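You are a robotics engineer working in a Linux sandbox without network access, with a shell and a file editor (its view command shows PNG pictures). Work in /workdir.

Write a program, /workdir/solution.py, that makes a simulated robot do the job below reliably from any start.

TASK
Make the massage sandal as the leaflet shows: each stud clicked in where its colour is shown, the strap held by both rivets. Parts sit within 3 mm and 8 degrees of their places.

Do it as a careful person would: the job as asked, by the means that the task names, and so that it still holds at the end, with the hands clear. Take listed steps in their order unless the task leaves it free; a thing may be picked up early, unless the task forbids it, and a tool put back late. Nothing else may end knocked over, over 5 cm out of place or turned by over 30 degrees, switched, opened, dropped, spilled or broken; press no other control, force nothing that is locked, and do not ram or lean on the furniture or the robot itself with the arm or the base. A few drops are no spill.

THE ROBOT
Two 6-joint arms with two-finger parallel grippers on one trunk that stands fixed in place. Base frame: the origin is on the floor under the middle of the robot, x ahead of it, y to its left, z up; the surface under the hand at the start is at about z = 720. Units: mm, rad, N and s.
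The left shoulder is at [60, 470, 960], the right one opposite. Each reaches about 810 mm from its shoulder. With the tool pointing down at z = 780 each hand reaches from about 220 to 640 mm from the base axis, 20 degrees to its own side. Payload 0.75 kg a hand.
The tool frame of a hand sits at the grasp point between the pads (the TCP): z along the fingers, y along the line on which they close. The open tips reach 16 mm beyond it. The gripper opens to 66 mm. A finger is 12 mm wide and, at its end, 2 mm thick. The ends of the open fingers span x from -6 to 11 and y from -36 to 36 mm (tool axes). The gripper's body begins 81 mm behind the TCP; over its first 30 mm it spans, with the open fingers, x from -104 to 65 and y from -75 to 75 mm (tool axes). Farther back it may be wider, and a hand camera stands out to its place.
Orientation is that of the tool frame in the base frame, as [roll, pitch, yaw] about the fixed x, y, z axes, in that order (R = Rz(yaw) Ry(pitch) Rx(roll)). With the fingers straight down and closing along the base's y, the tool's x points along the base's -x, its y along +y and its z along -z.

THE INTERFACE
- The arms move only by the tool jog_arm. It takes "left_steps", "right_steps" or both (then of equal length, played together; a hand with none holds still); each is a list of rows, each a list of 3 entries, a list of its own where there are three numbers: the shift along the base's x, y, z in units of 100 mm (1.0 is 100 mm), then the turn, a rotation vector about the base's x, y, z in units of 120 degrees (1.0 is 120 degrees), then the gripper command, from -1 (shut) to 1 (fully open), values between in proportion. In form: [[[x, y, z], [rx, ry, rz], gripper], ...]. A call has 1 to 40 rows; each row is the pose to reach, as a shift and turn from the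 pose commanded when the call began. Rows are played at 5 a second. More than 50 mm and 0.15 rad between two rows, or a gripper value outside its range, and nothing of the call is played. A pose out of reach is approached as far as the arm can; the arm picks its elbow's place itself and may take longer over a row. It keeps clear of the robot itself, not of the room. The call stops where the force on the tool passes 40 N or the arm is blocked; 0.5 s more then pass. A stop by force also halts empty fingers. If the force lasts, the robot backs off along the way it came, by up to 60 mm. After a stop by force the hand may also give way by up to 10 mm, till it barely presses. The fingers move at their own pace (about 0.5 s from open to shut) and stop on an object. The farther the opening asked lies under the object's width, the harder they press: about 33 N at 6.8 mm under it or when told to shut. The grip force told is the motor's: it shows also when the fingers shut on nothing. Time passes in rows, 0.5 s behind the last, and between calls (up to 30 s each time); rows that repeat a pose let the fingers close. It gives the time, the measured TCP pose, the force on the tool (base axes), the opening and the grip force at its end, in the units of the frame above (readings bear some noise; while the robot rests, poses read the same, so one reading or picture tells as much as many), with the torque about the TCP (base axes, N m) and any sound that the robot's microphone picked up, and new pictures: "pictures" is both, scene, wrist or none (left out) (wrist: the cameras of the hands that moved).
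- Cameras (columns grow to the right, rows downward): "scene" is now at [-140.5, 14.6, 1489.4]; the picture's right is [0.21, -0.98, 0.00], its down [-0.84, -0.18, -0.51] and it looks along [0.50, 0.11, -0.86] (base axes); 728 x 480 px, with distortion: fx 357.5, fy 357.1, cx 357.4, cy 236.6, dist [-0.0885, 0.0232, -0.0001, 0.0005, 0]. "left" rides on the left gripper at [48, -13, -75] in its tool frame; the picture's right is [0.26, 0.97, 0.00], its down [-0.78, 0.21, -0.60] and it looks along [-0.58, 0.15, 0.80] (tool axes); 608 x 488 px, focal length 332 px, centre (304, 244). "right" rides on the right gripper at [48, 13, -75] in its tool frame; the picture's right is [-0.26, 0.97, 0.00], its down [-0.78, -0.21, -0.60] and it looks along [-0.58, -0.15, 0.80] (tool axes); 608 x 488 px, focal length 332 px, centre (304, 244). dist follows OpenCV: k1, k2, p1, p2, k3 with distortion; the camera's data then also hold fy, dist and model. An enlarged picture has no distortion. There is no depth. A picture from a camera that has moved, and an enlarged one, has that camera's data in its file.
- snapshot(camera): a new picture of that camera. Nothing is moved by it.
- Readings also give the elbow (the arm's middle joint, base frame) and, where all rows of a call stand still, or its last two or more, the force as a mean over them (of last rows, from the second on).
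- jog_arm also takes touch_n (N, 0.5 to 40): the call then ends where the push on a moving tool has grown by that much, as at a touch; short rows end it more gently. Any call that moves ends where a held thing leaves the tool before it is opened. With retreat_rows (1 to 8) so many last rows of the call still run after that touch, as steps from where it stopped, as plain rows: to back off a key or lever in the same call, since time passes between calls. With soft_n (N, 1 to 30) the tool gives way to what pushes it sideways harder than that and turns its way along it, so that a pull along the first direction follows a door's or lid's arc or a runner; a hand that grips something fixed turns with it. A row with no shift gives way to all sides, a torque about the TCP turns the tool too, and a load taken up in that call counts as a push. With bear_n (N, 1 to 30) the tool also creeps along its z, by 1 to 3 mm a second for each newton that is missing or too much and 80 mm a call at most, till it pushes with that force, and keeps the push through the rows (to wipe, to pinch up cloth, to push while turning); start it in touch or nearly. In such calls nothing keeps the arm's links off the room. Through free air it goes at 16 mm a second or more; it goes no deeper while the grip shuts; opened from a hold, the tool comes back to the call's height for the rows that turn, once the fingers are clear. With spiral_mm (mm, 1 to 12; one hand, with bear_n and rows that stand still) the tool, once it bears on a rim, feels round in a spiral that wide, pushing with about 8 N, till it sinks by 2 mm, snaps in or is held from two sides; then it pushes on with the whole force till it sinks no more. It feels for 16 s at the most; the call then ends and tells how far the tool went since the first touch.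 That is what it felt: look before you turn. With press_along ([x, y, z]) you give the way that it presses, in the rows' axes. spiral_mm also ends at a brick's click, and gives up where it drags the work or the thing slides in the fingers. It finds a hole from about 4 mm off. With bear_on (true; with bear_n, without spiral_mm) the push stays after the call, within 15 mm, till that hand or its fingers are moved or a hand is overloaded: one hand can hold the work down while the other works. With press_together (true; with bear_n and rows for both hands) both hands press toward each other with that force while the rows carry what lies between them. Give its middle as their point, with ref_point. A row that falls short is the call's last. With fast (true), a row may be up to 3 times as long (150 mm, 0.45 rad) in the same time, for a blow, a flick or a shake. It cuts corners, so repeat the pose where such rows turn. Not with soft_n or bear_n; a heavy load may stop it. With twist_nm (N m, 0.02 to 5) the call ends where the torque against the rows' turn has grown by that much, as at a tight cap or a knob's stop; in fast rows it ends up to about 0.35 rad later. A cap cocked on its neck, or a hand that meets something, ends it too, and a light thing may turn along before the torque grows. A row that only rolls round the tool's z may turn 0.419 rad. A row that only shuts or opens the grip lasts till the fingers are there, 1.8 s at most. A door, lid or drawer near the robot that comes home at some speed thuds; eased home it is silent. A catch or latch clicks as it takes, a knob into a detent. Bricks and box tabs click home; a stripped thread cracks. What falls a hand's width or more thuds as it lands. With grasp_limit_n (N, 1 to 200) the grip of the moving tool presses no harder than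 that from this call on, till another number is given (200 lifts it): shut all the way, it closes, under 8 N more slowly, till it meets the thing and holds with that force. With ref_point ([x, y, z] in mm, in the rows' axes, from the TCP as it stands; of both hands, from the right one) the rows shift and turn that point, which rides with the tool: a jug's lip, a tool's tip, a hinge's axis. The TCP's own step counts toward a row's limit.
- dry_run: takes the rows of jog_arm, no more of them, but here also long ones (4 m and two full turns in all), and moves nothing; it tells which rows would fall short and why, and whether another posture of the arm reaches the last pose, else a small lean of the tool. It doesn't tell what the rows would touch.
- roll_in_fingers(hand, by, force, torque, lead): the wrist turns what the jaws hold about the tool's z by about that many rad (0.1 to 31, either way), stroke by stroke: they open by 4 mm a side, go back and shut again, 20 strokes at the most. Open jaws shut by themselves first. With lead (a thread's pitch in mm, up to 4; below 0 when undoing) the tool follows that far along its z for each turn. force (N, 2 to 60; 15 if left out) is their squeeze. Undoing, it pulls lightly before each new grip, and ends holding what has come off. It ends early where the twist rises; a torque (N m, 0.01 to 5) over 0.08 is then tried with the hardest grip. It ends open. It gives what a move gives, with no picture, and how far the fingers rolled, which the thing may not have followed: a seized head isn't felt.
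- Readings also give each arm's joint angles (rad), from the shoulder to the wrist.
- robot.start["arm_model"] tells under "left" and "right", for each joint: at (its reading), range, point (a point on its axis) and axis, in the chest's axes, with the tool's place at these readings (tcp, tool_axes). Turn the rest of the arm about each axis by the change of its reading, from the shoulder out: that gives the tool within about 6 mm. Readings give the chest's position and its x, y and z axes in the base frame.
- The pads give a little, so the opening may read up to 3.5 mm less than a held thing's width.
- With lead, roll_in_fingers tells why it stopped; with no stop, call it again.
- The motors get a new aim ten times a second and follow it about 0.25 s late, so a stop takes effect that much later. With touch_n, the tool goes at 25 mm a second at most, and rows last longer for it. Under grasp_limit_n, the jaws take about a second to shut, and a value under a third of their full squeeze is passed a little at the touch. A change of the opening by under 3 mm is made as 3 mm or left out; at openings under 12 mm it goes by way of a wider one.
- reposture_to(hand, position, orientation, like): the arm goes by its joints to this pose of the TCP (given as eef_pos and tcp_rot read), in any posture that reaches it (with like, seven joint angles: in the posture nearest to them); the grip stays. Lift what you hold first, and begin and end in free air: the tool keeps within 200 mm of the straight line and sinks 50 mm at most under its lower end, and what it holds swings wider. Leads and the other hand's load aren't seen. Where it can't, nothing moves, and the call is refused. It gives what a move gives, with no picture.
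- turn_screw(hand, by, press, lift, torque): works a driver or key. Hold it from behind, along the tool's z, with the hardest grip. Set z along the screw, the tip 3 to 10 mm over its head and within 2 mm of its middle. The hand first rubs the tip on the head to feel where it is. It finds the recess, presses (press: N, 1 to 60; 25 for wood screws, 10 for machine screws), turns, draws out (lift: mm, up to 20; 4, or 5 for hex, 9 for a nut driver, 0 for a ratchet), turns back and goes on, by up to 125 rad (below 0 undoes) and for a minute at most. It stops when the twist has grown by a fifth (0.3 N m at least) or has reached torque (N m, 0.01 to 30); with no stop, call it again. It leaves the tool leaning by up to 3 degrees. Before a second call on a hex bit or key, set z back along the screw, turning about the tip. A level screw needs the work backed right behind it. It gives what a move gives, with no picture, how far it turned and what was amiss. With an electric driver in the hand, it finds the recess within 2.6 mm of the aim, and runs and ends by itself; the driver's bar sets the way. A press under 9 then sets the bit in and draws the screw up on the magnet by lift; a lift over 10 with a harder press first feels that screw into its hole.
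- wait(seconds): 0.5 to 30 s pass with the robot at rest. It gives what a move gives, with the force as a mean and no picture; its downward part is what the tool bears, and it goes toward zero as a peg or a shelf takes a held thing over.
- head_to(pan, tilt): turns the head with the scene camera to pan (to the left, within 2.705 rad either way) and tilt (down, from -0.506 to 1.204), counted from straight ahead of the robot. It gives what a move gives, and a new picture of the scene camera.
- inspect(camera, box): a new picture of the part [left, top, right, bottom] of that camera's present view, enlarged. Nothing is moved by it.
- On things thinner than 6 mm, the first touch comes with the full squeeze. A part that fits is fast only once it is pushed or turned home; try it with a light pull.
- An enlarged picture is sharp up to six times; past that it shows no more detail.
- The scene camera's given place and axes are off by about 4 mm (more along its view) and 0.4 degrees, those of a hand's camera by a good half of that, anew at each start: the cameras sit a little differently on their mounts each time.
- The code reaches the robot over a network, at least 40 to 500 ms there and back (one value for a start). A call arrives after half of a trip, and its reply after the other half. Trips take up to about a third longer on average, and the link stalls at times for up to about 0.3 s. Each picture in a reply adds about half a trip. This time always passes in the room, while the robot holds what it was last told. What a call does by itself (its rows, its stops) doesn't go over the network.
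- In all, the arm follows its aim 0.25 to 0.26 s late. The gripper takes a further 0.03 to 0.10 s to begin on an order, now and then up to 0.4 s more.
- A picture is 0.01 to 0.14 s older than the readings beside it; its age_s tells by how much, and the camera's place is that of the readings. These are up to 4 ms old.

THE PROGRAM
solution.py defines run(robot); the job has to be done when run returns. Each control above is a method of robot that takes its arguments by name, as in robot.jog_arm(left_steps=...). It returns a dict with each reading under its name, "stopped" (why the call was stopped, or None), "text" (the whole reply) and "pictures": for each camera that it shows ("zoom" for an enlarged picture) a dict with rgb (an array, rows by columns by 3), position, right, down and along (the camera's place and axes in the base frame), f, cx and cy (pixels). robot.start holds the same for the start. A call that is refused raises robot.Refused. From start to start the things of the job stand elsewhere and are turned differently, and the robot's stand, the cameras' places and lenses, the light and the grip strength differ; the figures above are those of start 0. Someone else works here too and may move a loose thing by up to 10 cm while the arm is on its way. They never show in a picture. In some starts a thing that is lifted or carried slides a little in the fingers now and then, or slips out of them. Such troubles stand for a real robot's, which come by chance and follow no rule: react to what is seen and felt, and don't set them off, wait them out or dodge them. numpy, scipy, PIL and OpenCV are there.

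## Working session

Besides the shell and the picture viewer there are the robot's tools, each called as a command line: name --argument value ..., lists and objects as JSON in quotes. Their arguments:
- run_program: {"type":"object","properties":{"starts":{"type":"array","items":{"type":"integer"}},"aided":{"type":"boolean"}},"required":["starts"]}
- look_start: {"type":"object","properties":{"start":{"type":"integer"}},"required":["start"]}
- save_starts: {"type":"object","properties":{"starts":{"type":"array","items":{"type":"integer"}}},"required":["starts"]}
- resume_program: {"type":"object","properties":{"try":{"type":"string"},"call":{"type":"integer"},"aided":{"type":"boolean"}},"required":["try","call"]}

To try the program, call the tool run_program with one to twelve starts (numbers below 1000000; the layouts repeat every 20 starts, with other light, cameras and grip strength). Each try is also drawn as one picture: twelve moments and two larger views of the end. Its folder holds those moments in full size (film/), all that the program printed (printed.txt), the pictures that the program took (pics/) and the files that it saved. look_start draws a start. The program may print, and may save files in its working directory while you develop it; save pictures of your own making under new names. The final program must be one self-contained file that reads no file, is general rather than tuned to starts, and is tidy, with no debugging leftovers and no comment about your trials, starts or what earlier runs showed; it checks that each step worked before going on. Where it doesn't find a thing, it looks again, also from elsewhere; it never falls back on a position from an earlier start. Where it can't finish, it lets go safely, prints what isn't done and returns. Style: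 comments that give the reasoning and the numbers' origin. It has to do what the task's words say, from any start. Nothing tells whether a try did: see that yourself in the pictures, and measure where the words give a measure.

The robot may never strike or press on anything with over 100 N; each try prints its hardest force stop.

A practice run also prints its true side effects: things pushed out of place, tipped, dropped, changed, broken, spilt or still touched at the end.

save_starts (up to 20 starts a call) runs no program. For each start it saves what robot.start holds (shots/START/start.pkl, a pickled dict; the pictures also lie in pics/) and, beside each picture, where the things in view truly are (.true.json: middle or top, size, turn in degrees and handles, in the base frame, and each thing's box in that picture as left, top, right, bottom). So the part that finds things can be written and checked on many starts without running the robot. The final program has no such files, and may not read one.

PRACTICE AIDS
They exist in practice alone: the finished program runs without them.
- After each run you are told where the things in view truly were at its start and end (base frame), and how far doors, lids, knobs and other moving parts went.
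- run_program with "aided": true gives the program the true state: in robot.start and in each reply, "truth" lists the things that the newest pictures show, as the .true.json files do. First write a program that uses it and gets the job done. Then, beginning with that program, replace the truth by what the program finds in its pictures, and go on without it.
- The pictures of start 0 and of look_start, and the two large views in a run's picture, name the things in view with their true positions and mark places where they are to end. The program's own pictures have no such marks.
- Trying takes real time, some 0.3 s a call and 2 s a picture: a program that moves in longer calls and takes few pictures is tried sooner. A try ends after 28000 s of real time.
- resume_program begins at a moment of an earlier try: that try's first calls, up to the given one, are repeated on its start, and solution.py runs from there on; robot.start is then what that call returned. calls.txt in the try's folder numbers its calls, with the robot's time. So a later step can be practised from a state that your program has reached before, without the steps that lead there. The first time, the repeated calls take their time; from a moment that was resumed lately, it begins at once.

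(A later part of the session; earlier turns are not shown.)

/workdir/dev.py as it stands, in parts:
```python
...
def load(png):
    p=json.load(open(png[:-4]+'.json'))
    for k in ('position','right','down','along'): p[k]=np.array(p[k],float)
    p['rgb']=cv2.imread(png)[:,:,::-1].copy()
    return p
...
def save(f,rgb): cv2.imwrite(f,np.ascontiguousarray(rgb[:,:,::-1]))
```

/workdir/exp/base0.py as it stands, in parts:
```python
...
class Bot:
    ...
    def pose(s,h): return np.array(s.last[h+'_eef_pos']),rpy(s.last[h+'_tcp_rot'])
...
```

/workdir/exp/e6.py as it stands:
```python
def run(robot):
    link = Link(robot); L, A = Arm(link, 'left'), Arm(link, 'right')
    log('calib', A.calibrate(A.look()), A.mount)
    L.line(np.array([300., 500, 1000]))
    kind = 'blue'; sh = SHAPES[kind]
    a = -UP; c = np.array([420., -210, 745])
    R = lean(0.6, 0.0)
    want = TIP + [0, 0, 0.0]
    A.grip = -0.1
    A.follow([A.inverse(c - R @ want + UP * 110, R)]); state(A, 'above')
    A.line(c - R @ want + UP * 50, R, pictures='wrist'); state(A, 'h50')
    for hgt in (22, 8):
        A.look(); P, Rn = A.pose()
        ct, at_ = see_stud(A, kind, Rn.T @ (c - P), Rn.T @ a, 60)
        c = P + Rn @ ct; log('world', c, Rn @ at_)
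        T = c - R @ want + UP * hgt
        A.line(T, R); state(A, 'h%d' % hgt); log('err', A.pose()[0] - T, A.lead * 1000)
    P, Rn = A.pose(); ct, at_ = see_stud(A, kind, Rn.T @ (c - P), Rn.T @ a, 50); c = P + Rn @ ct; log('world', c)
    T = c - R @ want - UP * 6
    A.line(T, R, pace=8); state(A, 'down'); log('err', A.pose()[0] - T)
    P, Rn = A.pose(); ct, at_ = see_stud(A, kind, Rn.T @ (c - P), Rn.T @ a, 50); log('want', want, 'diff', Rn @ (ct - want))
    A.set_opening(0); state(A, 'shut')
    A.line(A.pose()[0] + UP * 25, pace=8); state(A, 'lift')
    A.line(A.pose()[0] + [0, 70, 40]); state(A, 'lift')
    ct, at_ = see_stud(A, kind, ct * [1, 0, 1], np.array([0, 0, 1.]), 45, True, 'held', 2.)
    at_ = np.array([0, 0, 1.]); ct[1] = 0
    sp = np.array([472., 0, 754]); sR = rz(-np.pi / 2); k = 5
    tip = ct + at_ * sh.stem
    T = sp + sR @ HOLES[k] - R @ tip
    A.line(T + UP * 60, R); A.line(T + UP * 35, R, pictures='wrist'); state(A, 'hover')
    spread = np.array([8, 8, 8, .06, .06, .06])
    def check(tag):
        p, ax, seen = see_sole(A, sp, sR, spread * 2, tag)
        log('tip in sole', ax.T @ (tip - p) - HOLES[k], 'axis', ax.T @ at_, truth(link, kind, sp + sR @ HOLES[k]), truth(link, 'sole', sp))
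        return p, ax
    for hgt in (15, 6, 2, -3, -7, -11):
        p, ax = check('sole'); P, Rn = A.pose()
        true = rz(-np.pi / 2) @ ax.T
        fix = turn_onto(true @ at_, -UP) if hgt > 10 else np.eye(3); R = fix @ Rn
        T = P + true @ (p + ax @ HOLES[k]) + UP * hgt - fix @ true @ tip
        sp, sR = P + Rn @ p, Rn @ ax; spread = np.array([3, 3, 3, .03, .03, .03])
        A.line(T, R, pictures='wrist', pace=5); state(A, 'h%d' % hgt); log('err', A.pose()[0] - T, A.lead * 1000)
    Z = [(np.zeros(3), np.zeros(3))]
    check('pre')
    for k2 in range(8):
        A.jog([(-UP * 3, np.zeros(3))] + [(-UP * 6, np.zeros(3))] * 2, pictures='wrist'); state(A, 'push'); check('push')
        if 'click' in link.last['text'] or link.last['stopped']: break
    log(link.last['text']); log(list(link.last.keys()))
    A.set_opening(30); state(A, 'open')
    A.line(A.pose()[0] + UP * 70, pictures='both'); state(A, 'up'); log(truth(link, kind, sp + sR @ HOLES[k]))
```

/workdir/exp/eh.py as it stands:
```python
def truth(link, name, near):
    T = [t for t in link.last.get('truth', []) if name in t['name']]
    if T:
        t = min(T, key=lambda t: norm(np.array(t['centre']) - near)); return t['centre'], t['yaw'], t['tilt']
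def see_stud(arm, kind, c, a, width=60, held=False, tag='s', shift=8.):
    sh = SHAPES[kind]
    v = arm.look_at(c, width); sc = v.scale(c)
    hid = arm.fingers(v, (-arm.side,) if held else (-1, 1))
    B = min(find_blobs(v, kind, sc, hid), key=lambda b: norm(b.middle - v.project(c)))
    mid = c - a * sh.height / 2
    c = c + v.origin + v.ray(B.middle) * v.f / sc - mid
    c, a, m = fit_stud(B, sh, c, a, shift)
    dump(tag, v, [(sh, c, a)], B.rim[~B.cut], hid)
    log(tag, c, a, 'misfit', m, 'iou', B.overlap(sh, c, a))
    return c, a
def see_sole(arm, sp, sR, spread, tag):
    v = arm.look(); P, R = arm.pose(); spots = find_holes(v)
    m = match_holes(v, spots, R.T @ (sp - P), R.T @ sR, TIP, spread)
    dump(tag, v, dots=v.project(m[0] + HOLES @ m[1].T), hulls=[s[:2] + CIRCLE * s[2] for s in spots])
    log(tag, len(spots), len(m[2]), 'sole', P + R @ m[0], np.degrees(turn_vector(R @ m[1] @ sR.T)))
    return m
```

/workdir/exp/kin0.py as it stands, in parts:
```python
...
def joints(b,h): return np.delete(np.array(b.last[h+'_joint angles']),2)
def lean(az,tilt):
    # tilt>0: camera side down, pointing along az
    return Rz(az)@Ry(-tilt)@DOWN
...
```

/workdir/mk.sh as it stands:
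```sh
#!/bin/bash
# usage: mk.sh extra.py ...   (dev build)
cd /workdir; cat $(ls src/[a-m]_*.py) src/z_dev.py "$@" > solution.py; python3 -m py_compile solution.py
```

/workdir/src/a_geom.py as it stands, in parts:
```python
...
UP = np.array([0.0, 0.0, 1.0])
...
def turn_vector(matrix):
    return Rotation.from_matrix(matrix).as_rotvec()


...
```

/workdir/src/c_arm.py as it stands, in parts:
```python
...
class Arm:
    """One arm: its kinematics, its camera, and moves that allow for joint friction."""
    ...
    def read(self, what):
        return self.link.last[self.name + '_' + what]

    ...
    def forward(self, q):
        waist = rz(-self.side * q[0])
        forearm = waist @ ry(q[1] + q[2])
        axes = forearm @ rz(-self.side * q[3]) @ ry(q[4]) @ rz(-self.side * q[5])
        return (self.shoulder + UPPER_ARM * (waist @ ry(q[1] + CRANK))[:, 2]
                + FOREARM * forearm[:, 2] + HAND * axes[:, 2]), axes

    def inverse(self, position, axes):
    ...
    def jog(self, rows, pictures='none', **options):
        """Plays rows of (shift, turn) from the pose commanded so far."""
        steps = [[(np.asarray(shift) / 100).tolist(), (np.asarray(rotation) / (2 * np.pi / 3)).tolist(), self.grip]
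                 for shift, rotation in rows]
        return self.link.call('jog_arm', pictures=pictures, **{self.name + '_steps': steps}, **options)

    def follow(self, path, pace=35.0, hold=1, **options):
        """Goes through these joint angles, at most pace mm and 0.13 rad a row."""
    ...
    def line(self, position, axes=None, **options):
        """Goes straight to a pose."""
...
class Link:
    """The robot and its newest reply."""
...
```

View /workdir/v/lay.png

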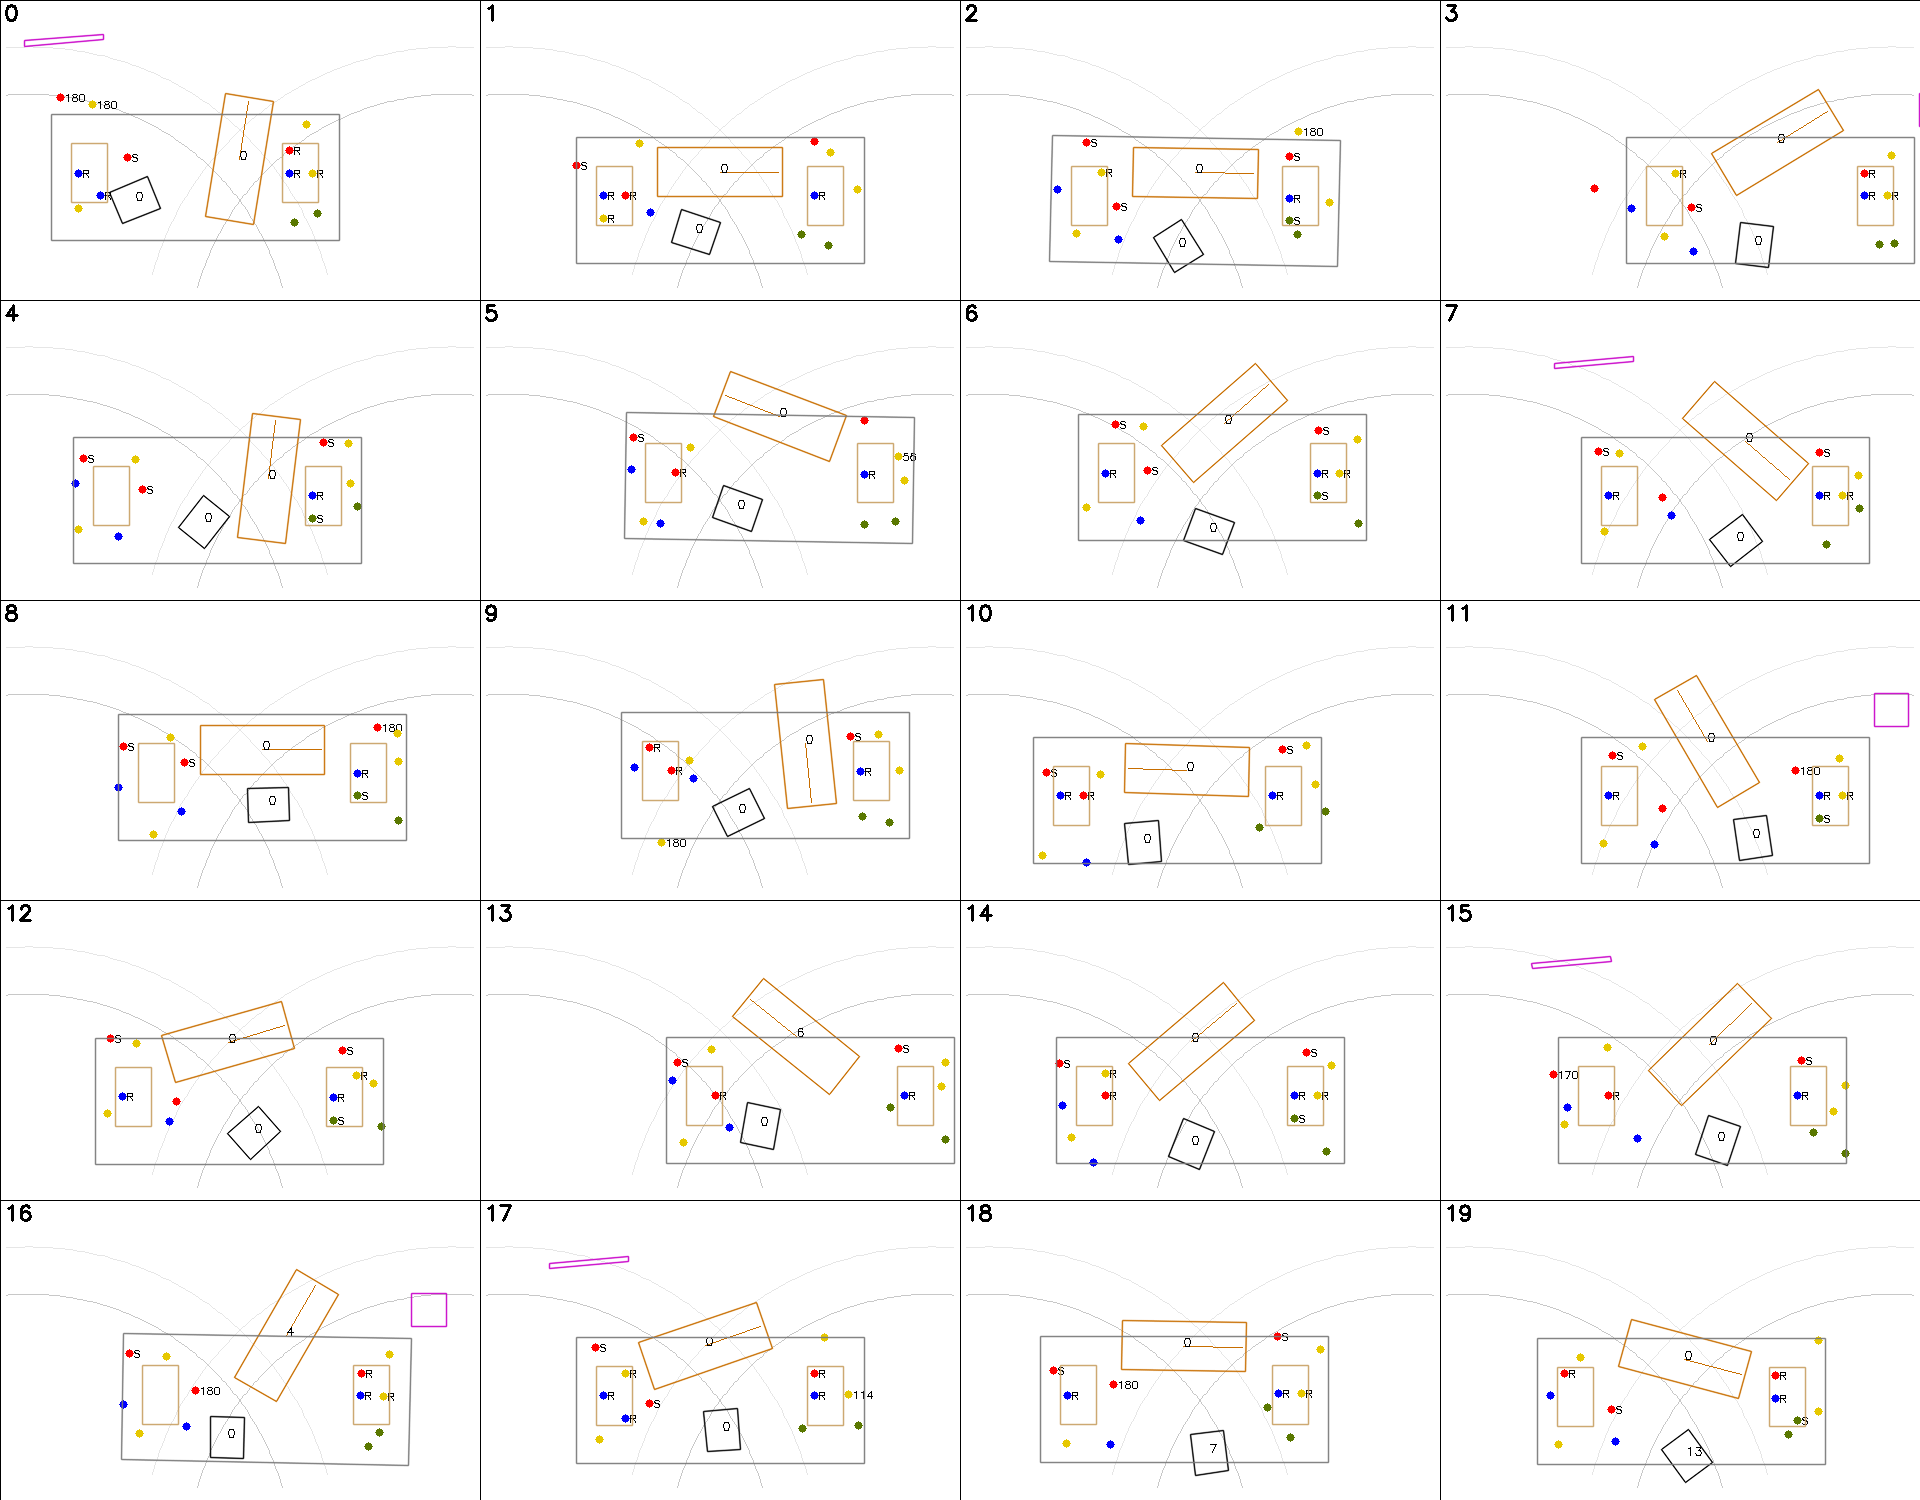

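```bash
cd /workdir && sed -i "s/def see_stud(arm, kind, c, a, width=60, held=False, tag='s', shift=8.)/def see_stud(arm, kind, c, a, width=60, held=False, tag='s', shift=8., swing=0.3)/; s/fit_stud(B, sh, c, a, shift)/fit_stud(B, sh, c, a, shift, swing)/" exp/eh.py && python3 - <<'E'
s=open('/workdir/exp/e6.py').read()
s=s.replace("Rn.T @ a, 60)","Rn.T @ a, 60, swing=0.01)").replace("Rn.T @ a, 50)","Rn.T @ a, 50, swing=0.01)").replace("'held', 2.)","'held', 2., 0.01)").replace("k = 5","k = 9").replace("- UP * 6\n","- UP * 2\n")
s=s.replace("R = lean(0.6, 0.0)","R = lean(1.3, 0.0)")
s=s.replace("for hgt in (15, 6, 2, -3, -7, -11)","for hgt in (15, 6, 2, -2, -4, -6, -8)").replace("(-UP * 3, np.zeros(3))] + [(-UP * 6, np.zeros(3))] * 2","(-UP * 2, np.zeros(3))] * 3").replace("range(8)","range(10)")
open('/workdir/exp/e6.py','w').write(s)
E
./mk.sh exp/eh.py exp/e6.py
```

```text
(no output)
```

run_program --starts '[1]' --aided true

```text
start 1: the program ran to its end; ended at 53 s after 36 calls; force stops 0; side effects: none; picture: runs/010_start1/film.png
truly, at the start (base frame, mm): wooden sandal sole middle [472.0, 0.0, 742.0], turned -90.0 degrees; black sandal strap middle [339.0, 54.0, 763.0], turned -18.0 degrees; large red massage stud middle [420.0, 210.0, 747.0], turned -90.0 degrees; medium yellow massage stud middle [370.0, 260.0, 746.0], turned -90.0 degrees; small blue massage stud middle [420.0, -210.0, 746.0], turned -90.0 degrees; large red massage stud middle [540.0, -210.0, 740.0], turned 88.0 degrees; medium yellow massage stud middle [537.0, 178.0, 738.0], turned -80.0 degrees; small blue massage stud middle [384.0, 155.0, 736.0], turned 49.0 degrees; medium yellow massage stud middle [517.0, -245.0, 738.0], turned -35.0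 degrees; large red massage stud middle [488.0, 319.0, 741.0], turned 81.0 degrees; medium yellow massage stud middle [434.0, -305.0, 738.0], turned 5.0 degrees; small blue massage stud middle [420.0, 260.0, 746.0], turned -90.0 degrees; brass rivet middle [335.0, -180.0, 736.0], turned 5.0 degrees; brass rivet middle [310.0, -242.0, 736.0], turned 19.0 degrees; grey work board middle [410.0, 0.0, 732.0], turned -90.0 degrees
truly, at the end (base frame, mm): wooden sandal sole middle [471.0, -3.0, 742.0], turned -91.0 degrees; black sandal strap middle [339.0, 54.0, 763.0], turned -18.0 degrees; large red massage stud middle [420.0, 210.0, 747.0], turned -90.0 degrees; medium yellow massage stud middle [370.0, 260.0, 746.0], turned -90.0 degrees; small blue massage stud middle [481.0, -105.0, 761.0], turned -17.0 degrees; large red massage stud middle [539.0, -211.0, 740.0], turned 87.0 degrees; medium yellow massage stud middle [537.0, 177.0, 738.0], turned -80.0 degrees; small blue massage stud middle [384.0, 155.0, 737.0], turned 49.0 degrees; medium yellow massage stud middle [516.0, -246.0, 738.0], turned -35.0 degrees; large red massage stud middle [488.0, 319.0, 741.0], turned 81.0 degrees; medium yellow massage stud middle [433.0, -305.0, 738.0], turned 5.0 degrees; small blue massage stud middle [420.0, 260.0, 746.0], turned -90.0 degrees; brass rivet middle [334.0, -180.0, 736.0], turned 5.0 degrees; brass rivet middle [309.0, -242.0, 736.0], turned 19.0 degrees; grey work board middle [410.0, 0.0, 732.0], turned -90.0 degrees; cream brush cup middle [610.0, -370.0, 768.0], turned -90.0 degrees
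```

```bash
cd /workdir && cat $(ls -d runs/* | tail -1)/log.txt | cut -c1-330
```

```text
calib True [2.56, -1.53, -1.54]
  [above] 5.7 [420.0, -209.6, 868.8] F [4.5, 3.2, -1.2] w 30.0 0.1  
  [h50] 7.3 [418.2, -209.7, 816.8] F [1.1, 0.3, 2.3] w 30.0 0.1  
s [-1.63, -4.81, 84.94] [-0.06, -0.02, 1.0] misfit 0.34 iou 0.91
world [423.43, -209.04, 731.87] [0.04, 0.06, -1.0]
  [h22] 9.3 [423.0, -206.9, 770.1] F [-3.3, -3.1, 1.7] w 30.0 0.0  
err [-1.18, -0.56, 0.23] [3.0, 15.0, -6.0, -5.0, -5.0, -5.0]
s [2.13, -0.92, 32.26] [-0.02, -0.02, 1.0] misfit 0.52 iou 0.87
world [423.24, -209.31, 737.84] [0.02, 0.01, -1.0]
  [h8] 11.3 [424.5, -204.4, 761.8] F [-4.9, -2.1, 5.6] w 30.0 0.2  
err [0.51, 2.21, -0.04] [1.92, 15.0, -6.0, 5.0, -5.0, -5.0]
s [4.87, -0.14, 23.56] [-0.02, -0.02, 1.0] misfit 0.55 iou 0.87
world [423.44, -208.91, 738.19]
  [down] 13.2 [425.7, -204.2, 761.1] F [-12.1, -7.8, 20.7] w 31.0 3.3  
err [1.52, 2.01, 8.91]
s [5.23, 1.01, 23.33] [-0.04, 0.0, 1.0] misfit 0.52 iou 0.87
want [2.8, 0.0, 16.0] diff [-1.57, -2.02, -7.35]
  [shut] 15.0 [424.5, -202.0, 760.7] F [-12.8, -6.0, 25.0] w 11.4 33.1  
  [lift] 17.0 [423.5, -205.5, 774.6] F [3.4, 3.0, -2.7] w 11.4 33.0  
  [lift] 18.6 [423.3, -140.0, 812.5] F [-2.8, -3.7, 0.3] w 11.4 33.1  
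held [8.15, -1.01, 20.47] [-0.05, 0.05, 1.0] misfit 0.75 iou 0.84
  [hover] 21.8 [481.5, -105.5, 818.8] F [1.7, 1.8, 2.2] w 11.4 32.8  
sole 7 6 sole [471.55, -6.79, 752.56] [-1.12, 1.31, -0.88]
tip in sole [-4.91, 0.67, 34.86] axis [-0.02, 0.02, -1.0] ([478.0, -112.0, 803.0], -88.0, 2) ([471.0, 0.0, 742.0], -90.0, 0)
  [h15] 23.8 [481.9, -111.3, 798.4] F [-4.2, -3.8, 1.3] w 11.4 33.2  
err [0.34, -1.52, -0.34] [-3.0, 15.0, -6.0, -5.0, 5.0, -5.0]
sole 5 4 sole [472.31, -5.57, 751.77] [0.31, -0.31, 0.09]
tip in sole [2.47, 0.11, 15.95] axis [0.01, -0.0, -1.0] ([478.0, -118.0, 782.0], -88.0, 0) ([471.0, 0.0, 742.0], -90.0, 0)
  [h6] 25.6 [481.8, -106.0, 788.6] F [-5.8, -5.4, 0.9] w 11.4 33.2  
err [0.01, 2.83, 0.15] [3.0, 15.0, -6.0, -5.0, -5.0, 5.0]
sole 5 4 sole [472.31, -5.66, 751.6] [0.11, -0.48, 0.44]
tip in sole [-3.0, -0.68, 6.54] axis [0.01, -0.01, -1.0] ([478.0, -113.0, 773.0], -88.0, 0) ([471.0, 0.0, 742.0], -90.0, 0)
  [h2] 27.4 [483.7, -110.8, 781.9] F [1.7, -0.8, 1.7] w 11.4 32.9  
err [1.22, -1.8, -2.16] [-3.0, 15.0, 6.0, -5.0, -5.0, -5.0]
sole 4 4 sole [473.0, -4.58, 750.7] [0.09, -0.49, -0.32]
tip in sole [2.64, 1.34, 0.74] axis [0.01, -0.02, -1.0] ([480.0, -118.0, 766.0], -88.0, 0) ([471.0, 0.0, 742.0], -90.0, 0)
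  [h-2] 29.0 [481.6, -106.7, 780.8] F [-4.9, -5.6, 0.9] w 11.4 32.8  
err [-0.76, 1.46, 1.64] [3.0, 15.0, -6.0, -4.52, -4.66, 5.0]
sole 5 4 sole [472.84, -4.87, 750.66] [0.18, -0.29, 0.4]
tip in sole [-1.74, -1.35, 0.02] axis [0.01, -0.02, -1.0] ([478.0, -114.0, 765.0], -88.0, 0) ([471.0, 0.0, 742.0], -90.0, 0)
  [h-4] 30.6 [483.2, -107.9, 779.7] F [0.9, 2.6, 11.1] w 11.4 32.8  
err [0.25, 0.54, 2.92] [-3.0, 15.0, 5.27, -4.56, -5.0, -5.0]
sole 4 4 sole [473.33, -4.13, 750.03] [0.06, -0.36, -0.34]
tip in sole [0.07, 0.51, -0.43] axis [0.01, -0.02, -1.0] ([479.0, -115.0, 764.0], -88.0, 1) ([471.0, 0.0, 742.0], -90.0, 0)
  [h-6] 32.2 [483.3, -107.9, 779.7] F [-2.2, -1.5, 12.1] w 11.4 33.4  
err [0.61, -0.07, 5.57] [-1.99, 15.0, 6.0, -5.0, -5.0, -1.73]
sole 4 4 sole [473.19, -3.9, 749.51] [0.03, -0.32, 0.1]
tip in sole [0.22, 0.68, 0.07] axis [0.01, -0.03, -1.0] ([479.0, -115.0, 764.0], -88.0, 1) ([471.0, 0.0, 742.0], -90.0, 0)
  [h-8] 33.8 [484.5, -106.0, 778.8] F [-2.3, 0.0, 18.1] w 11.4 32.6  
err [1.88, 1.68, 7.17] [-1.53, 15.0, 6.0, -5.0, -5.0, -2.62]
pre 4 4 sole [473.54, -3.58, 749.38] [0.08, -0.29, 0.07]
tip in sole [-1.6, 1.56, -0.69] axis [0.0, -0.02, -1.0] ([481.0, -113.0, 764.0], -89.0, 4) ([471.0, 0.0, 742.0], -90.0, 0)
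  [push] 35.4 [484.6, -105.8, 778.7] F [-3.9, 0.5, 18.8] w 11.4 32.8  
push 4 4 sole [473.57, -3.5, 749.38] [0.11, -0.28, 0.15]
tip in sole [-1.76, 1.55, -0.74] axis [0.0, -0.02, -1.0] ([481.0, -113.0, 764.0], -89.0, 4) ([471.0, 0.0, 742.0], -90.0, 0)
  [push] 36.9 [485.5, -104.7, 777.8] F [-1.9, 0.6, 19.3] w 11.4 32.9  
push 4 4 sole [473.46, -3.63, 749.34] [0.07, -0.28, 0.22]
tip in sole [-3.11, 2.49, -1.74] axis [-0.0, -0.02, -1.0] ([481.0, -112.0, 764.0], -89.0, 9) ([472.0, 0.0, 742.0], -90.0, 0)
  [push] 38.5 [485.7, -104.0, 777.4] F [-1.1, 1.9, 17.7] w 11.2 33.2  
push 4 4 sole [473.41, -3.68, 749.35] [0.05, -0.27, 0.27]
tip in sole [-3.87, 2.71, -2.19] axis [-0.01, -0.02, -1.0] ([481.0, -111.0, 764.0], -89.0, 12) ([472.0, 0.0, 742.0], -90.0, 0)
  [push] 40.1 [486.1, -102.7, 776.9] F [-2.0, 0.9, 20.1] w 11.2 32.6  
push 4 4 sole [473.34, -3.57, 749.37] [0.09, -0.3, 0.31]
tip in sole [-5.21, 3.2, -2.68] axis [-0.01, -0.01, -1.0] ([482.0, -111.0, 764.0], -90.0, 17) ([472.0, 0.0, 742.0], -90.0, 0)
  [push] 41.7 [486.4, -101.1, 775.6] F [-1.6, 2.2, 18.8] w 11.2 32.8  
push 5 5 sole [472.49, -5.81, 752.94] [-0.71, 2.43, 0.04]
tip in sole [-9.4, 5.14, -8.48] axis [-0.03, 0.04, -1.0] ([482.0, -109.0, 764.0], -89.0, 25) ([472.0, 0.0, 742.0], -90.0, 0)
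  [push] 43.3 [486.8, -99.3, 774.2] F [-1.5, 2.8, 16.0] w 11.2 33.0  
push 5 5 sole [472.43, -6.45, 753.45] [-0.74, 2.88, 0.15]
tip in sole [-11.92, 5.64, -10.31] axis [-0.03, 0.05, -1.0] ([482.0, -108.0, 763.0], -88.0, 33) ([472.0, -1.0, 742.0], -90.0, 0)
  [push] 44.9 [486.7, -97.5, 771.9] F [0.4, 5.1, 14.0] w 11.2 33.5  
push 5 5 sole [472.52, -5.89, 753.01] [-0.74, 2.51, -0.03]
tip in sole [-13.35, 5.85, -12.25] axis [-0.04, 0.04, -1.0] ([482.0, -107.0, 762.0], -86.0, 45) ([472.0, -1.0, 742.0], -90.0, 0)
  [push] 46.5 [486.8, -97.3, 771.1] F [-0.1, 4.8, 15.6] w 11.2 32.9  
push 5 5 sole [472.64, -5.91, 752.98] [-0.68, 2.35, -0.14]
tip in sole [-13.61, 6.02, -12.96] axis [-0.04, 0.04, -1.0] ([482.0, -106.0, 762.0], -85.0, 48) ([472.0, -1.0, 742.0], -90.0, 0)
  [push] 48.1 [486.8, -97.3, 771.0] F [-1.7, 1.9, 18.2] w 11.2 32.7  
push 5 5 sole [472.64, -5.92, 753.07] [-0.66, 2.38, -0.15]
tip in sole [-13.62, 6.04, -13.1] axis [-0.04, 0.04, -1.0] ([482.0, -107.0, 762.0], -85.0, 49) ([472.0, -1.0, 742.0], -90.0, 0)
  [push] 49.7 [486.8, -97.4, 771.0] F [-2.0, 1.8, 20.3] w 11.2 32.7  
push 5 5 sole [472.63, -6.06, 752.98] [-0.71, 2.36, -0.15]
tip in sole [-13.67, 6.04, -13.1] axis [-0.04, 0.04, -1.0] ([482.0, -107.0, 762.0], -85.0, 49) ([472.0, -1.0, 742.0], -90.0, 0)
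t: 49.7
left_eef_pos: [300.8, 500.6, 1003.5]
left_tcp_rot: [3.142, -0.007, -3.141]
left_force: [5.3, 0.0, 0.7]
left_mean force: [4.08, 0.2, 1.5]
left_torque: [-0.03, 0.11, 0.02]
left_grip_width: 65.9
left_finger_force: 0.0
left_joint angles: [-0.126, -0.36, 0.0, 2.128, 0.0, 1.382, -0.127]
left_elbow: [10.9, 463.9, 1262.2]
right_eef_pos: [486.8, -97.4, 771.0]
right_tcp_rot: [-3.129, 0.021, -1.827]
right_force: [-2.0, 1.8, 20.3]
right_mean force: [-2.21, 1.71, 19.87]
right_torque: [-0.18, 0.2, -0.03]
right_grip_width: 11.2
right_finger_force: 32.7
right_joint angles: [0.717, 0.976, 0.0, 0.963, 0.002, 1.178, -0.599]
right_elbow: [272.0, -284.9, 1078.9]
right joints allow a turn about the tool's z of: [3.665, -2.443]
chest position: [-0.3, 0.2, 960.0]
chest axes: [[1.0, 0.0, 0.0003], [0.0, 1.0, -0.0001], [-0.0003, 0.0001, 1.0]]
head pan, tilt: [-0.134, 1.007]
['stopped', 'text', 't', 'left_eef_pos', 'left_tcp_rot', 'left_force', 'left_torque', 'left_grip_width', 'left_finger_force', 'left_joint angles', 'left_elbow', 'right_eef_pos', 'right_tcp_rot', 'right_force', 'right_torque', 'right_grip_width', 'right_finger_force', 'right_joint angles', 'right_elbow', 'chest position', 'chest 
  [open] 51.3 [491.8, -100.8, 771.5] F [1.9, 2.7, 18.2] w 29.8 0.0  
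  [up] 53.0 [481.0, -112.2, 808.1] F [-0.3, 1.1, -3.1] w 30.2 0.1  
([481.0, -105.0, 761.0], -17.0, 90)
```

```bash
cd /workdir && cat > exp/e7.py <<'E'
def run(robot):
    link = Link(robot); L, A = Arm(link, 'left'), Arm(link, 'right')
    L.line(np.array([300., 500, 1000]))
    out = []
    for P, R in [(np.array([430., -120, 850]), lean(1.5, 0.87)), (np.array([450., -260, 850]), lean(0.2, 0.0))]:
        A.follow([A.inverse(P + UP * 40, R)]); A.line(P, R)
        q0 = A.inverse(*A.pose()); aim = q0.copy()
        step = np.array([1, 3, 1.5, 1.5, 1.5, 1.5]) / 1000
        seq = [1] * 8 + [-1] * 16 + [1] * 16 + [-8, 8, -16, 16, 2, 2, -4, -4, -12, -2, -2]
        rec = []
        for s in seq:
            p0, a0 = A.forward(aim); aim = aim + s * step; p1, a1 = A.forward(aim)
            A.jog([(p1 - p0, turn_vector(a1 @ a0.T))] * 2)
            rec.append(np.r_[aim - q0, A.inverse(*A.pose()) - q0, A.joints() - q0, A.read('force')])
        out.append(np.array(rec))
    np.save('rec.npy', np.array(out))
E
./mk.sh exp/e7.py
```

```text
(no output)
```

run_program --starts '[1,22]' --aided true

```text
start 1: the program ran to its end; ended at 137 s after 107 calls; force stops 0; side effects: none; picture: runs/011_start1/film.png
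truly, at the start (base frame, mm): wooden sandal sole middle [472.0, 0.0, 742.0], turned -90.0 degrees; black sandal strap middle [339.0, 54.0, 763.0], turned -18.0 degrees; large red massage stud middle [420.0, 210.0, 747.0], turned -90.0 degrees; medium yellow massage stud middle [370.0, 260.0, 746.0], turned -90.0 degrees; small blue massage stud middle [420.0, -210.0, 746.0], turned -90.0 degrees; large red massage stud middle [540.0, -210.0, 740.0], turned 88.0 degrees; medium yellow massage stud middle [537.0, 178.0, 738.0], turned -80.0 degrees; small blue massage stud middle [384.0, 155.0, 736.0], turned 49.0 degrees; medium yellow massage stud middle [517.0, -245.0, 738.0], turned -35.0 degrees; large red massage stud middle [488.0, 319.0, 741.0], turned 81.0 degrees; medium yellow massage stud middle [434.0, -305.0, 738.0], turned 5.0 degrees; small blue massage stud middle [420.0, 260.0, 746.0], turned -90.0 degrees; brass rivet middle [335.0, -180.0, 736.0], turned 5.0 degrees; brass rivet middle [310.0, -242.0, 736.0], turned 19.0 degrees; grey work board middle [410.0, 0.0, 732.0], turned -90.0 degrees
truly, at the end (base frame, mm): wooden sandal sole middle [472.0, 0.0, 742.0], turned -90.0 degrees; black sandal strap middle [339.0, 54.0, 763.0], turned -18.0 degrees; large red massage stud middle [420.0, 210.0, 747.0], turned -90.0 degrees; medium yellow massage stud middle [370.0, 260.0, 746.0], turned -90.0 degrees; small blue massage stud middle [420.0, -210.0, 746.0], turned -90.0 degrees; large red massage stud middle [540.0, -210.0, 740.0], turned 88.0 degrees; medium yellow massage stud middle [537.0, 178.0, 738.0], turned -80.0 degrees; small blue massage stud middle [384.0, 155.0, 736.0], turned 49.0 degrees; medium yellow massage stud middle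 [517.0, -245.0, 738.0], turned -35.0 degrees; large red massage stud middle [488.0, 319.0, 741.0], turned 81.0 degrees; medium yellow massage stud middle [434.0, -305.0, 738.0], turned 5.0 degrees; small blue massage stud middle [420.0, 260.0, 746.0], turned -90.0 degrees; brass rivet middle [335.0, -180.0, 736.0], turned 5.0 degrees; brass rivet middle [310.0, -242.0, 736.0], turned 19.0 degrees; cream brush cup middle [610.0, -370.0, 768.0], turned -90.0 degrees; grey work board middle [410.0, 0.0, 732.0], turned -90.0 degrees

start 22: the program ran to its end; ended at 136 s after 107 calls; force stops 0; side effects: none; picture: runs/011_start22/film.png
truly, at the start (base frame, mm): wooden sandal sole middle [471.0, 10.0, 742.0], turned -91.0 degrees; black sandal strap middle [308.0, 48.0, 763.0], turned -58.0 degrees; large red massage stud middle [397.0, 186.0, 741.0], turned -123.0 degrees; medium yellow massage stud middle [336.0, 274.0, 738.0], turned -139.0 degrees; small blue massage stud middle [415.0, -199.0, 746.0], turned -91.0 degrees; large red massage stud middle [508.0, -199.0, 741.0], turned 17.0 degrees; medium yellow massage stud middle [472.0, 220.0, 746.0], turned -91.0 degrees; small blue massage stud middle [322.0, 181.0, 736.0], turned 172.0 degrees; medium yellow massage stud middle [563.0, -219.0, 730.0], turned 25.0 degrees; large red massage stud middle [538.0, 252.0, 741.0], turned -135.0 degrees; medium yellow massage stud middle [404.0, -288.0, 738.0], turned -125.0 degrees; small blue massage stud middle [434.0, 317.0, 736.0], turned -63.0 degrees; brass rivet middle [365.0, -198.0, 743.0], turned -91.0 degrees; brass rivet middle [334.0, -216.0, 736.0], turned 134.0 degrees; grey work board middle [409.0, 11.0, 732.0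], turned -91.0 degrees
truly, at the end (base frame, mm): wooden sandal sole middle [471.0, 10.0, 742.0], turned -91.0 degrees; black sandal strap middle [308.0, 48.0, 763.0], turned -58.0 degrees; large red massage stud middle [397.0, 186.0, 741.0], turned -123.0 degrees; medium yellow massage stud middle [336.0, 274.0, 738.0], turned -139.0 degrees; small blue massage stud middle [415.0, -199.0, 746.0], turned -91.0 degrees; large red massage stud middle [508.0, -199.0, 741.0], turned 17.0 degrees; medium yellow massage stud middle [472.0, 220.0, 746.0], turned -91.0 degrees; small blue massage stud middle [322.0, 181.0, 736.0], turned 172.0 degrees; medium yellow massage stud middle [563.0, -219.0, 730.0], turned 25.0 degrees; large red massage stud middle [538.0, 252.0, 741.0], turned -135.0 degrees; medium yellow massage stud middle [404.0, -288.0, 738.0], turned -125.0 degrees; small blue massage stud middle [434.0, 317.0, 736.0], turned -63.0 degrees; brass rivet middle [365.0, -198.0, 743.0], turned -91.0 degrees; brass rivet middle [334.0, -216.0, 736.0], turned 134.0 degrees; cream brush cup middle [610.0, -370.0, 768.0], turned -90.0 degrees; steel dish for used swabs middle [600.0, -500.0, 729.0], turned -2.0 degrees
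```

```bash
cd /workdir && python3 - <<'E'
import numpy as np,glob,cv2
fs=sorted(glob.glob('runs/011*/rec.npy')+glob.glob('runs/012*/rec.npy')); print(fs)
W=np.full((4*260,6*300,3),255,np.uint8); r=0
for f in fs:
    for rec in np.load(f):
        for j in range(6):
            x=rec[:,j]*1000;y=rec[:,6+j]*1000; s=110/np.abs(x).max()
            P=lambda a,b:(int(j*300+150+a*s),int(r*260+130-b*s))
            m=np.abs(x).max(); cv2.line(W,P(-m,-m),P(m,m),(200,200,200)); 
            for k in range(len(x)):
                col=(0,0,255) if k<40 else (255,0,0)
                if k: cv2.line(W,P(x[k-1],y[k-1]),P(x[k],y[k]),col,1,cv2.LINE_AA)
                cv2.circle(W,P(x[k],y[k]),2,col,-1)
            cv2.putText(W,'j%d +-%.0f'%(j,m),(j*300+5,r*260+18),0,.5,(0,0,0))
        r+=1
cv2.imwrite('v/a.png',W)
E
```

```text
['runs/011_start1/rec.npy', 'runs/011_start22/rec.npy']
```

View /workdir/v/a.png

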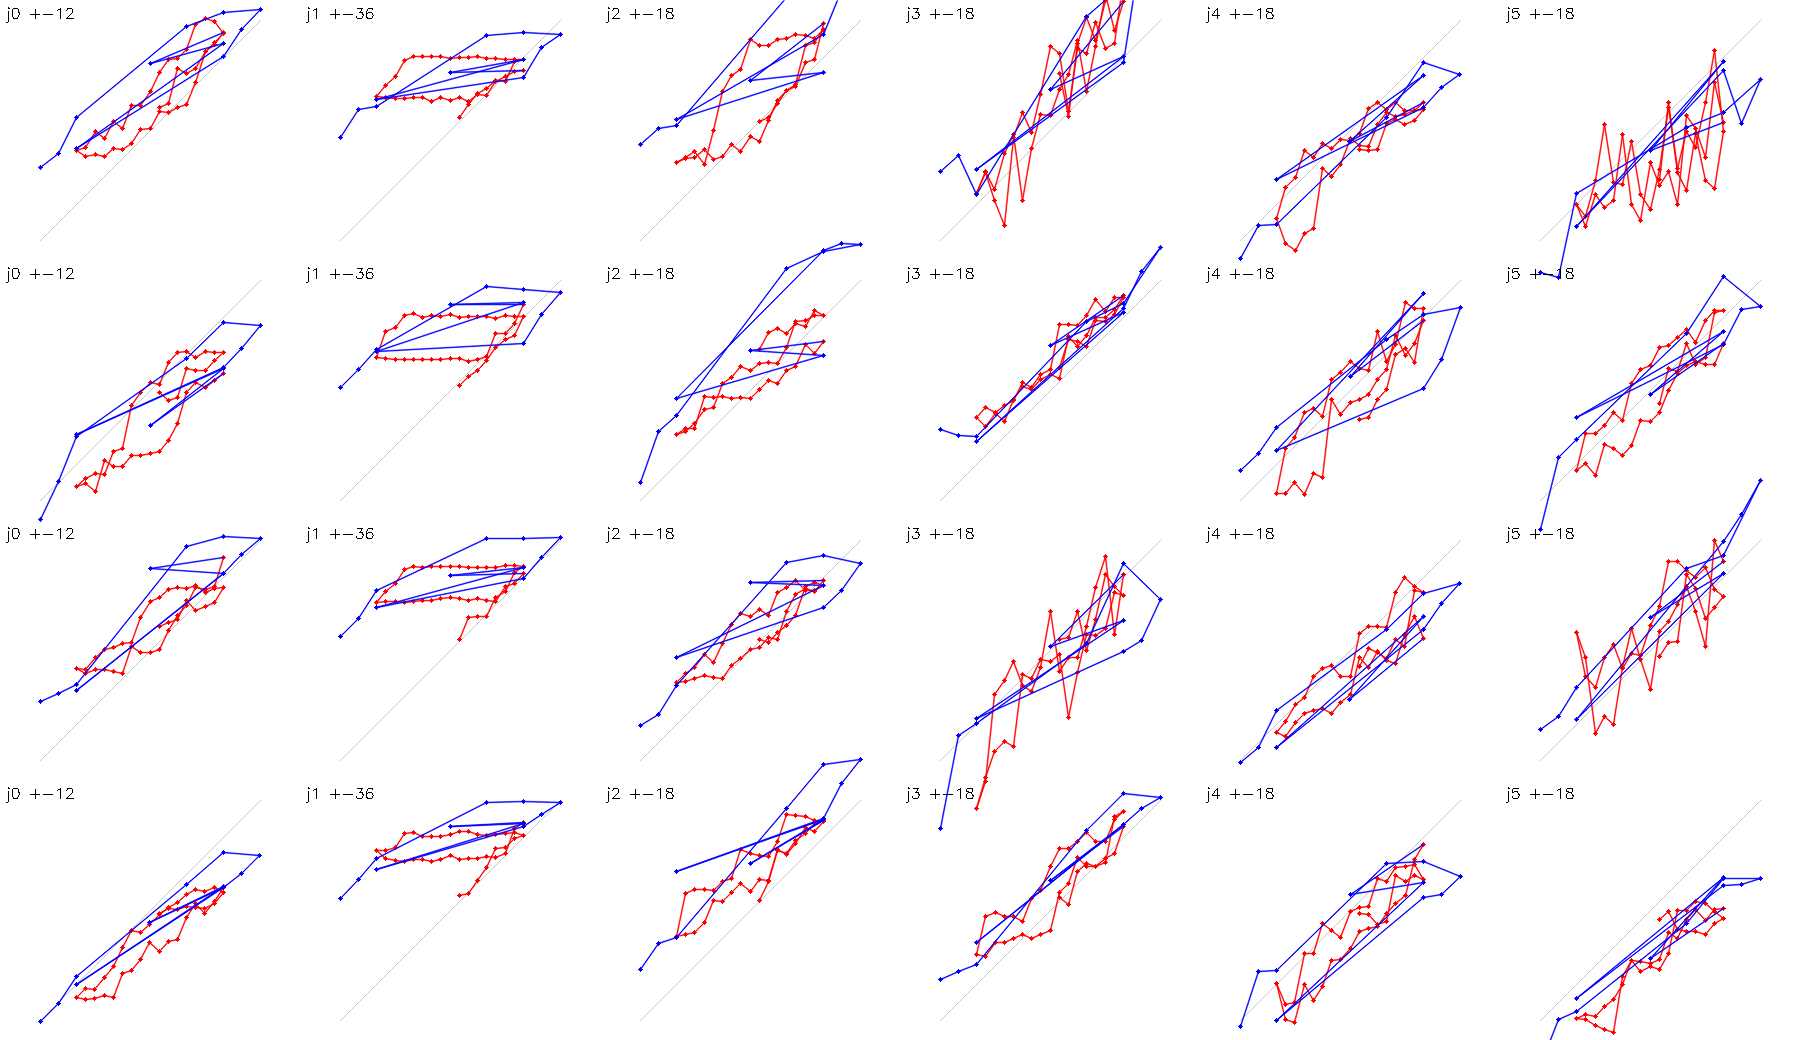

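```bash
cd /workdir && python3 - <<'E'
import numpy as np,glob,cv2
fs=sorted(glob.glob('runs/011*/rec.npy'))
W=np.full((4*260,6*300,3),255,np.uint8); r=0
for f in fs:
    for rec in np.load(f):
        for j in range(6):
            x=rec[:,j]*1000;y=(rec[:,12+j]-rec[0,12+j]+rec[0,j])*1000; s=100/np.abs(x).max()
            P=lambda a,b:(int(j*300+150+a*s),int(r*260+130-b*s))
            m=np.abs(x).max(); cv2.line(W,P(-m,-m),P(m,m),(200,200,200)); 
            for k in range(len(x)):
                col=(0,0,255) if k<40 else (255,0,0)
                if k: cv2.line(W,P(x[k-1],y[k-1]),P(x[k],y[k]),col,1,cv2.LINE_AA)
                cv2.circle(W,P(x[k],y[k]),2,col,-1)
            cv2.putText(W,'j%d +-%.0f'%(j,m),(j*300+5,r*260+18),0,.5,(0,0,0))
        r+=1
        print(np.round((rec[:,6:12]-rec[:,12:18]).std(0)*1000,1), np.round((rec[:,6:12]-rec[:,12:18]).mean(0)*1000,1))
cv2.imwrite('v/a.png',W)
E
```

```text
[0.6 0.7 0.8 1.5 0.9 1.5] [-0.5 -1.5  1.9  1.4  0.7 -0.8]
[0.7 0.9 1.1 1.  1.3 1.1] [-0.2 -2.1  2.   0.1 -0.7  0.6]
[0.7 0.7 0.9 1.4 1.2 1.4] [-0.1 -1.6  1.7  1.4  0.2 -0.4]
[0.8 0.8 1.  1.  1.  1. ] [ 0.1 -2.   1.9 -0.2 -0.7  1. ]
```

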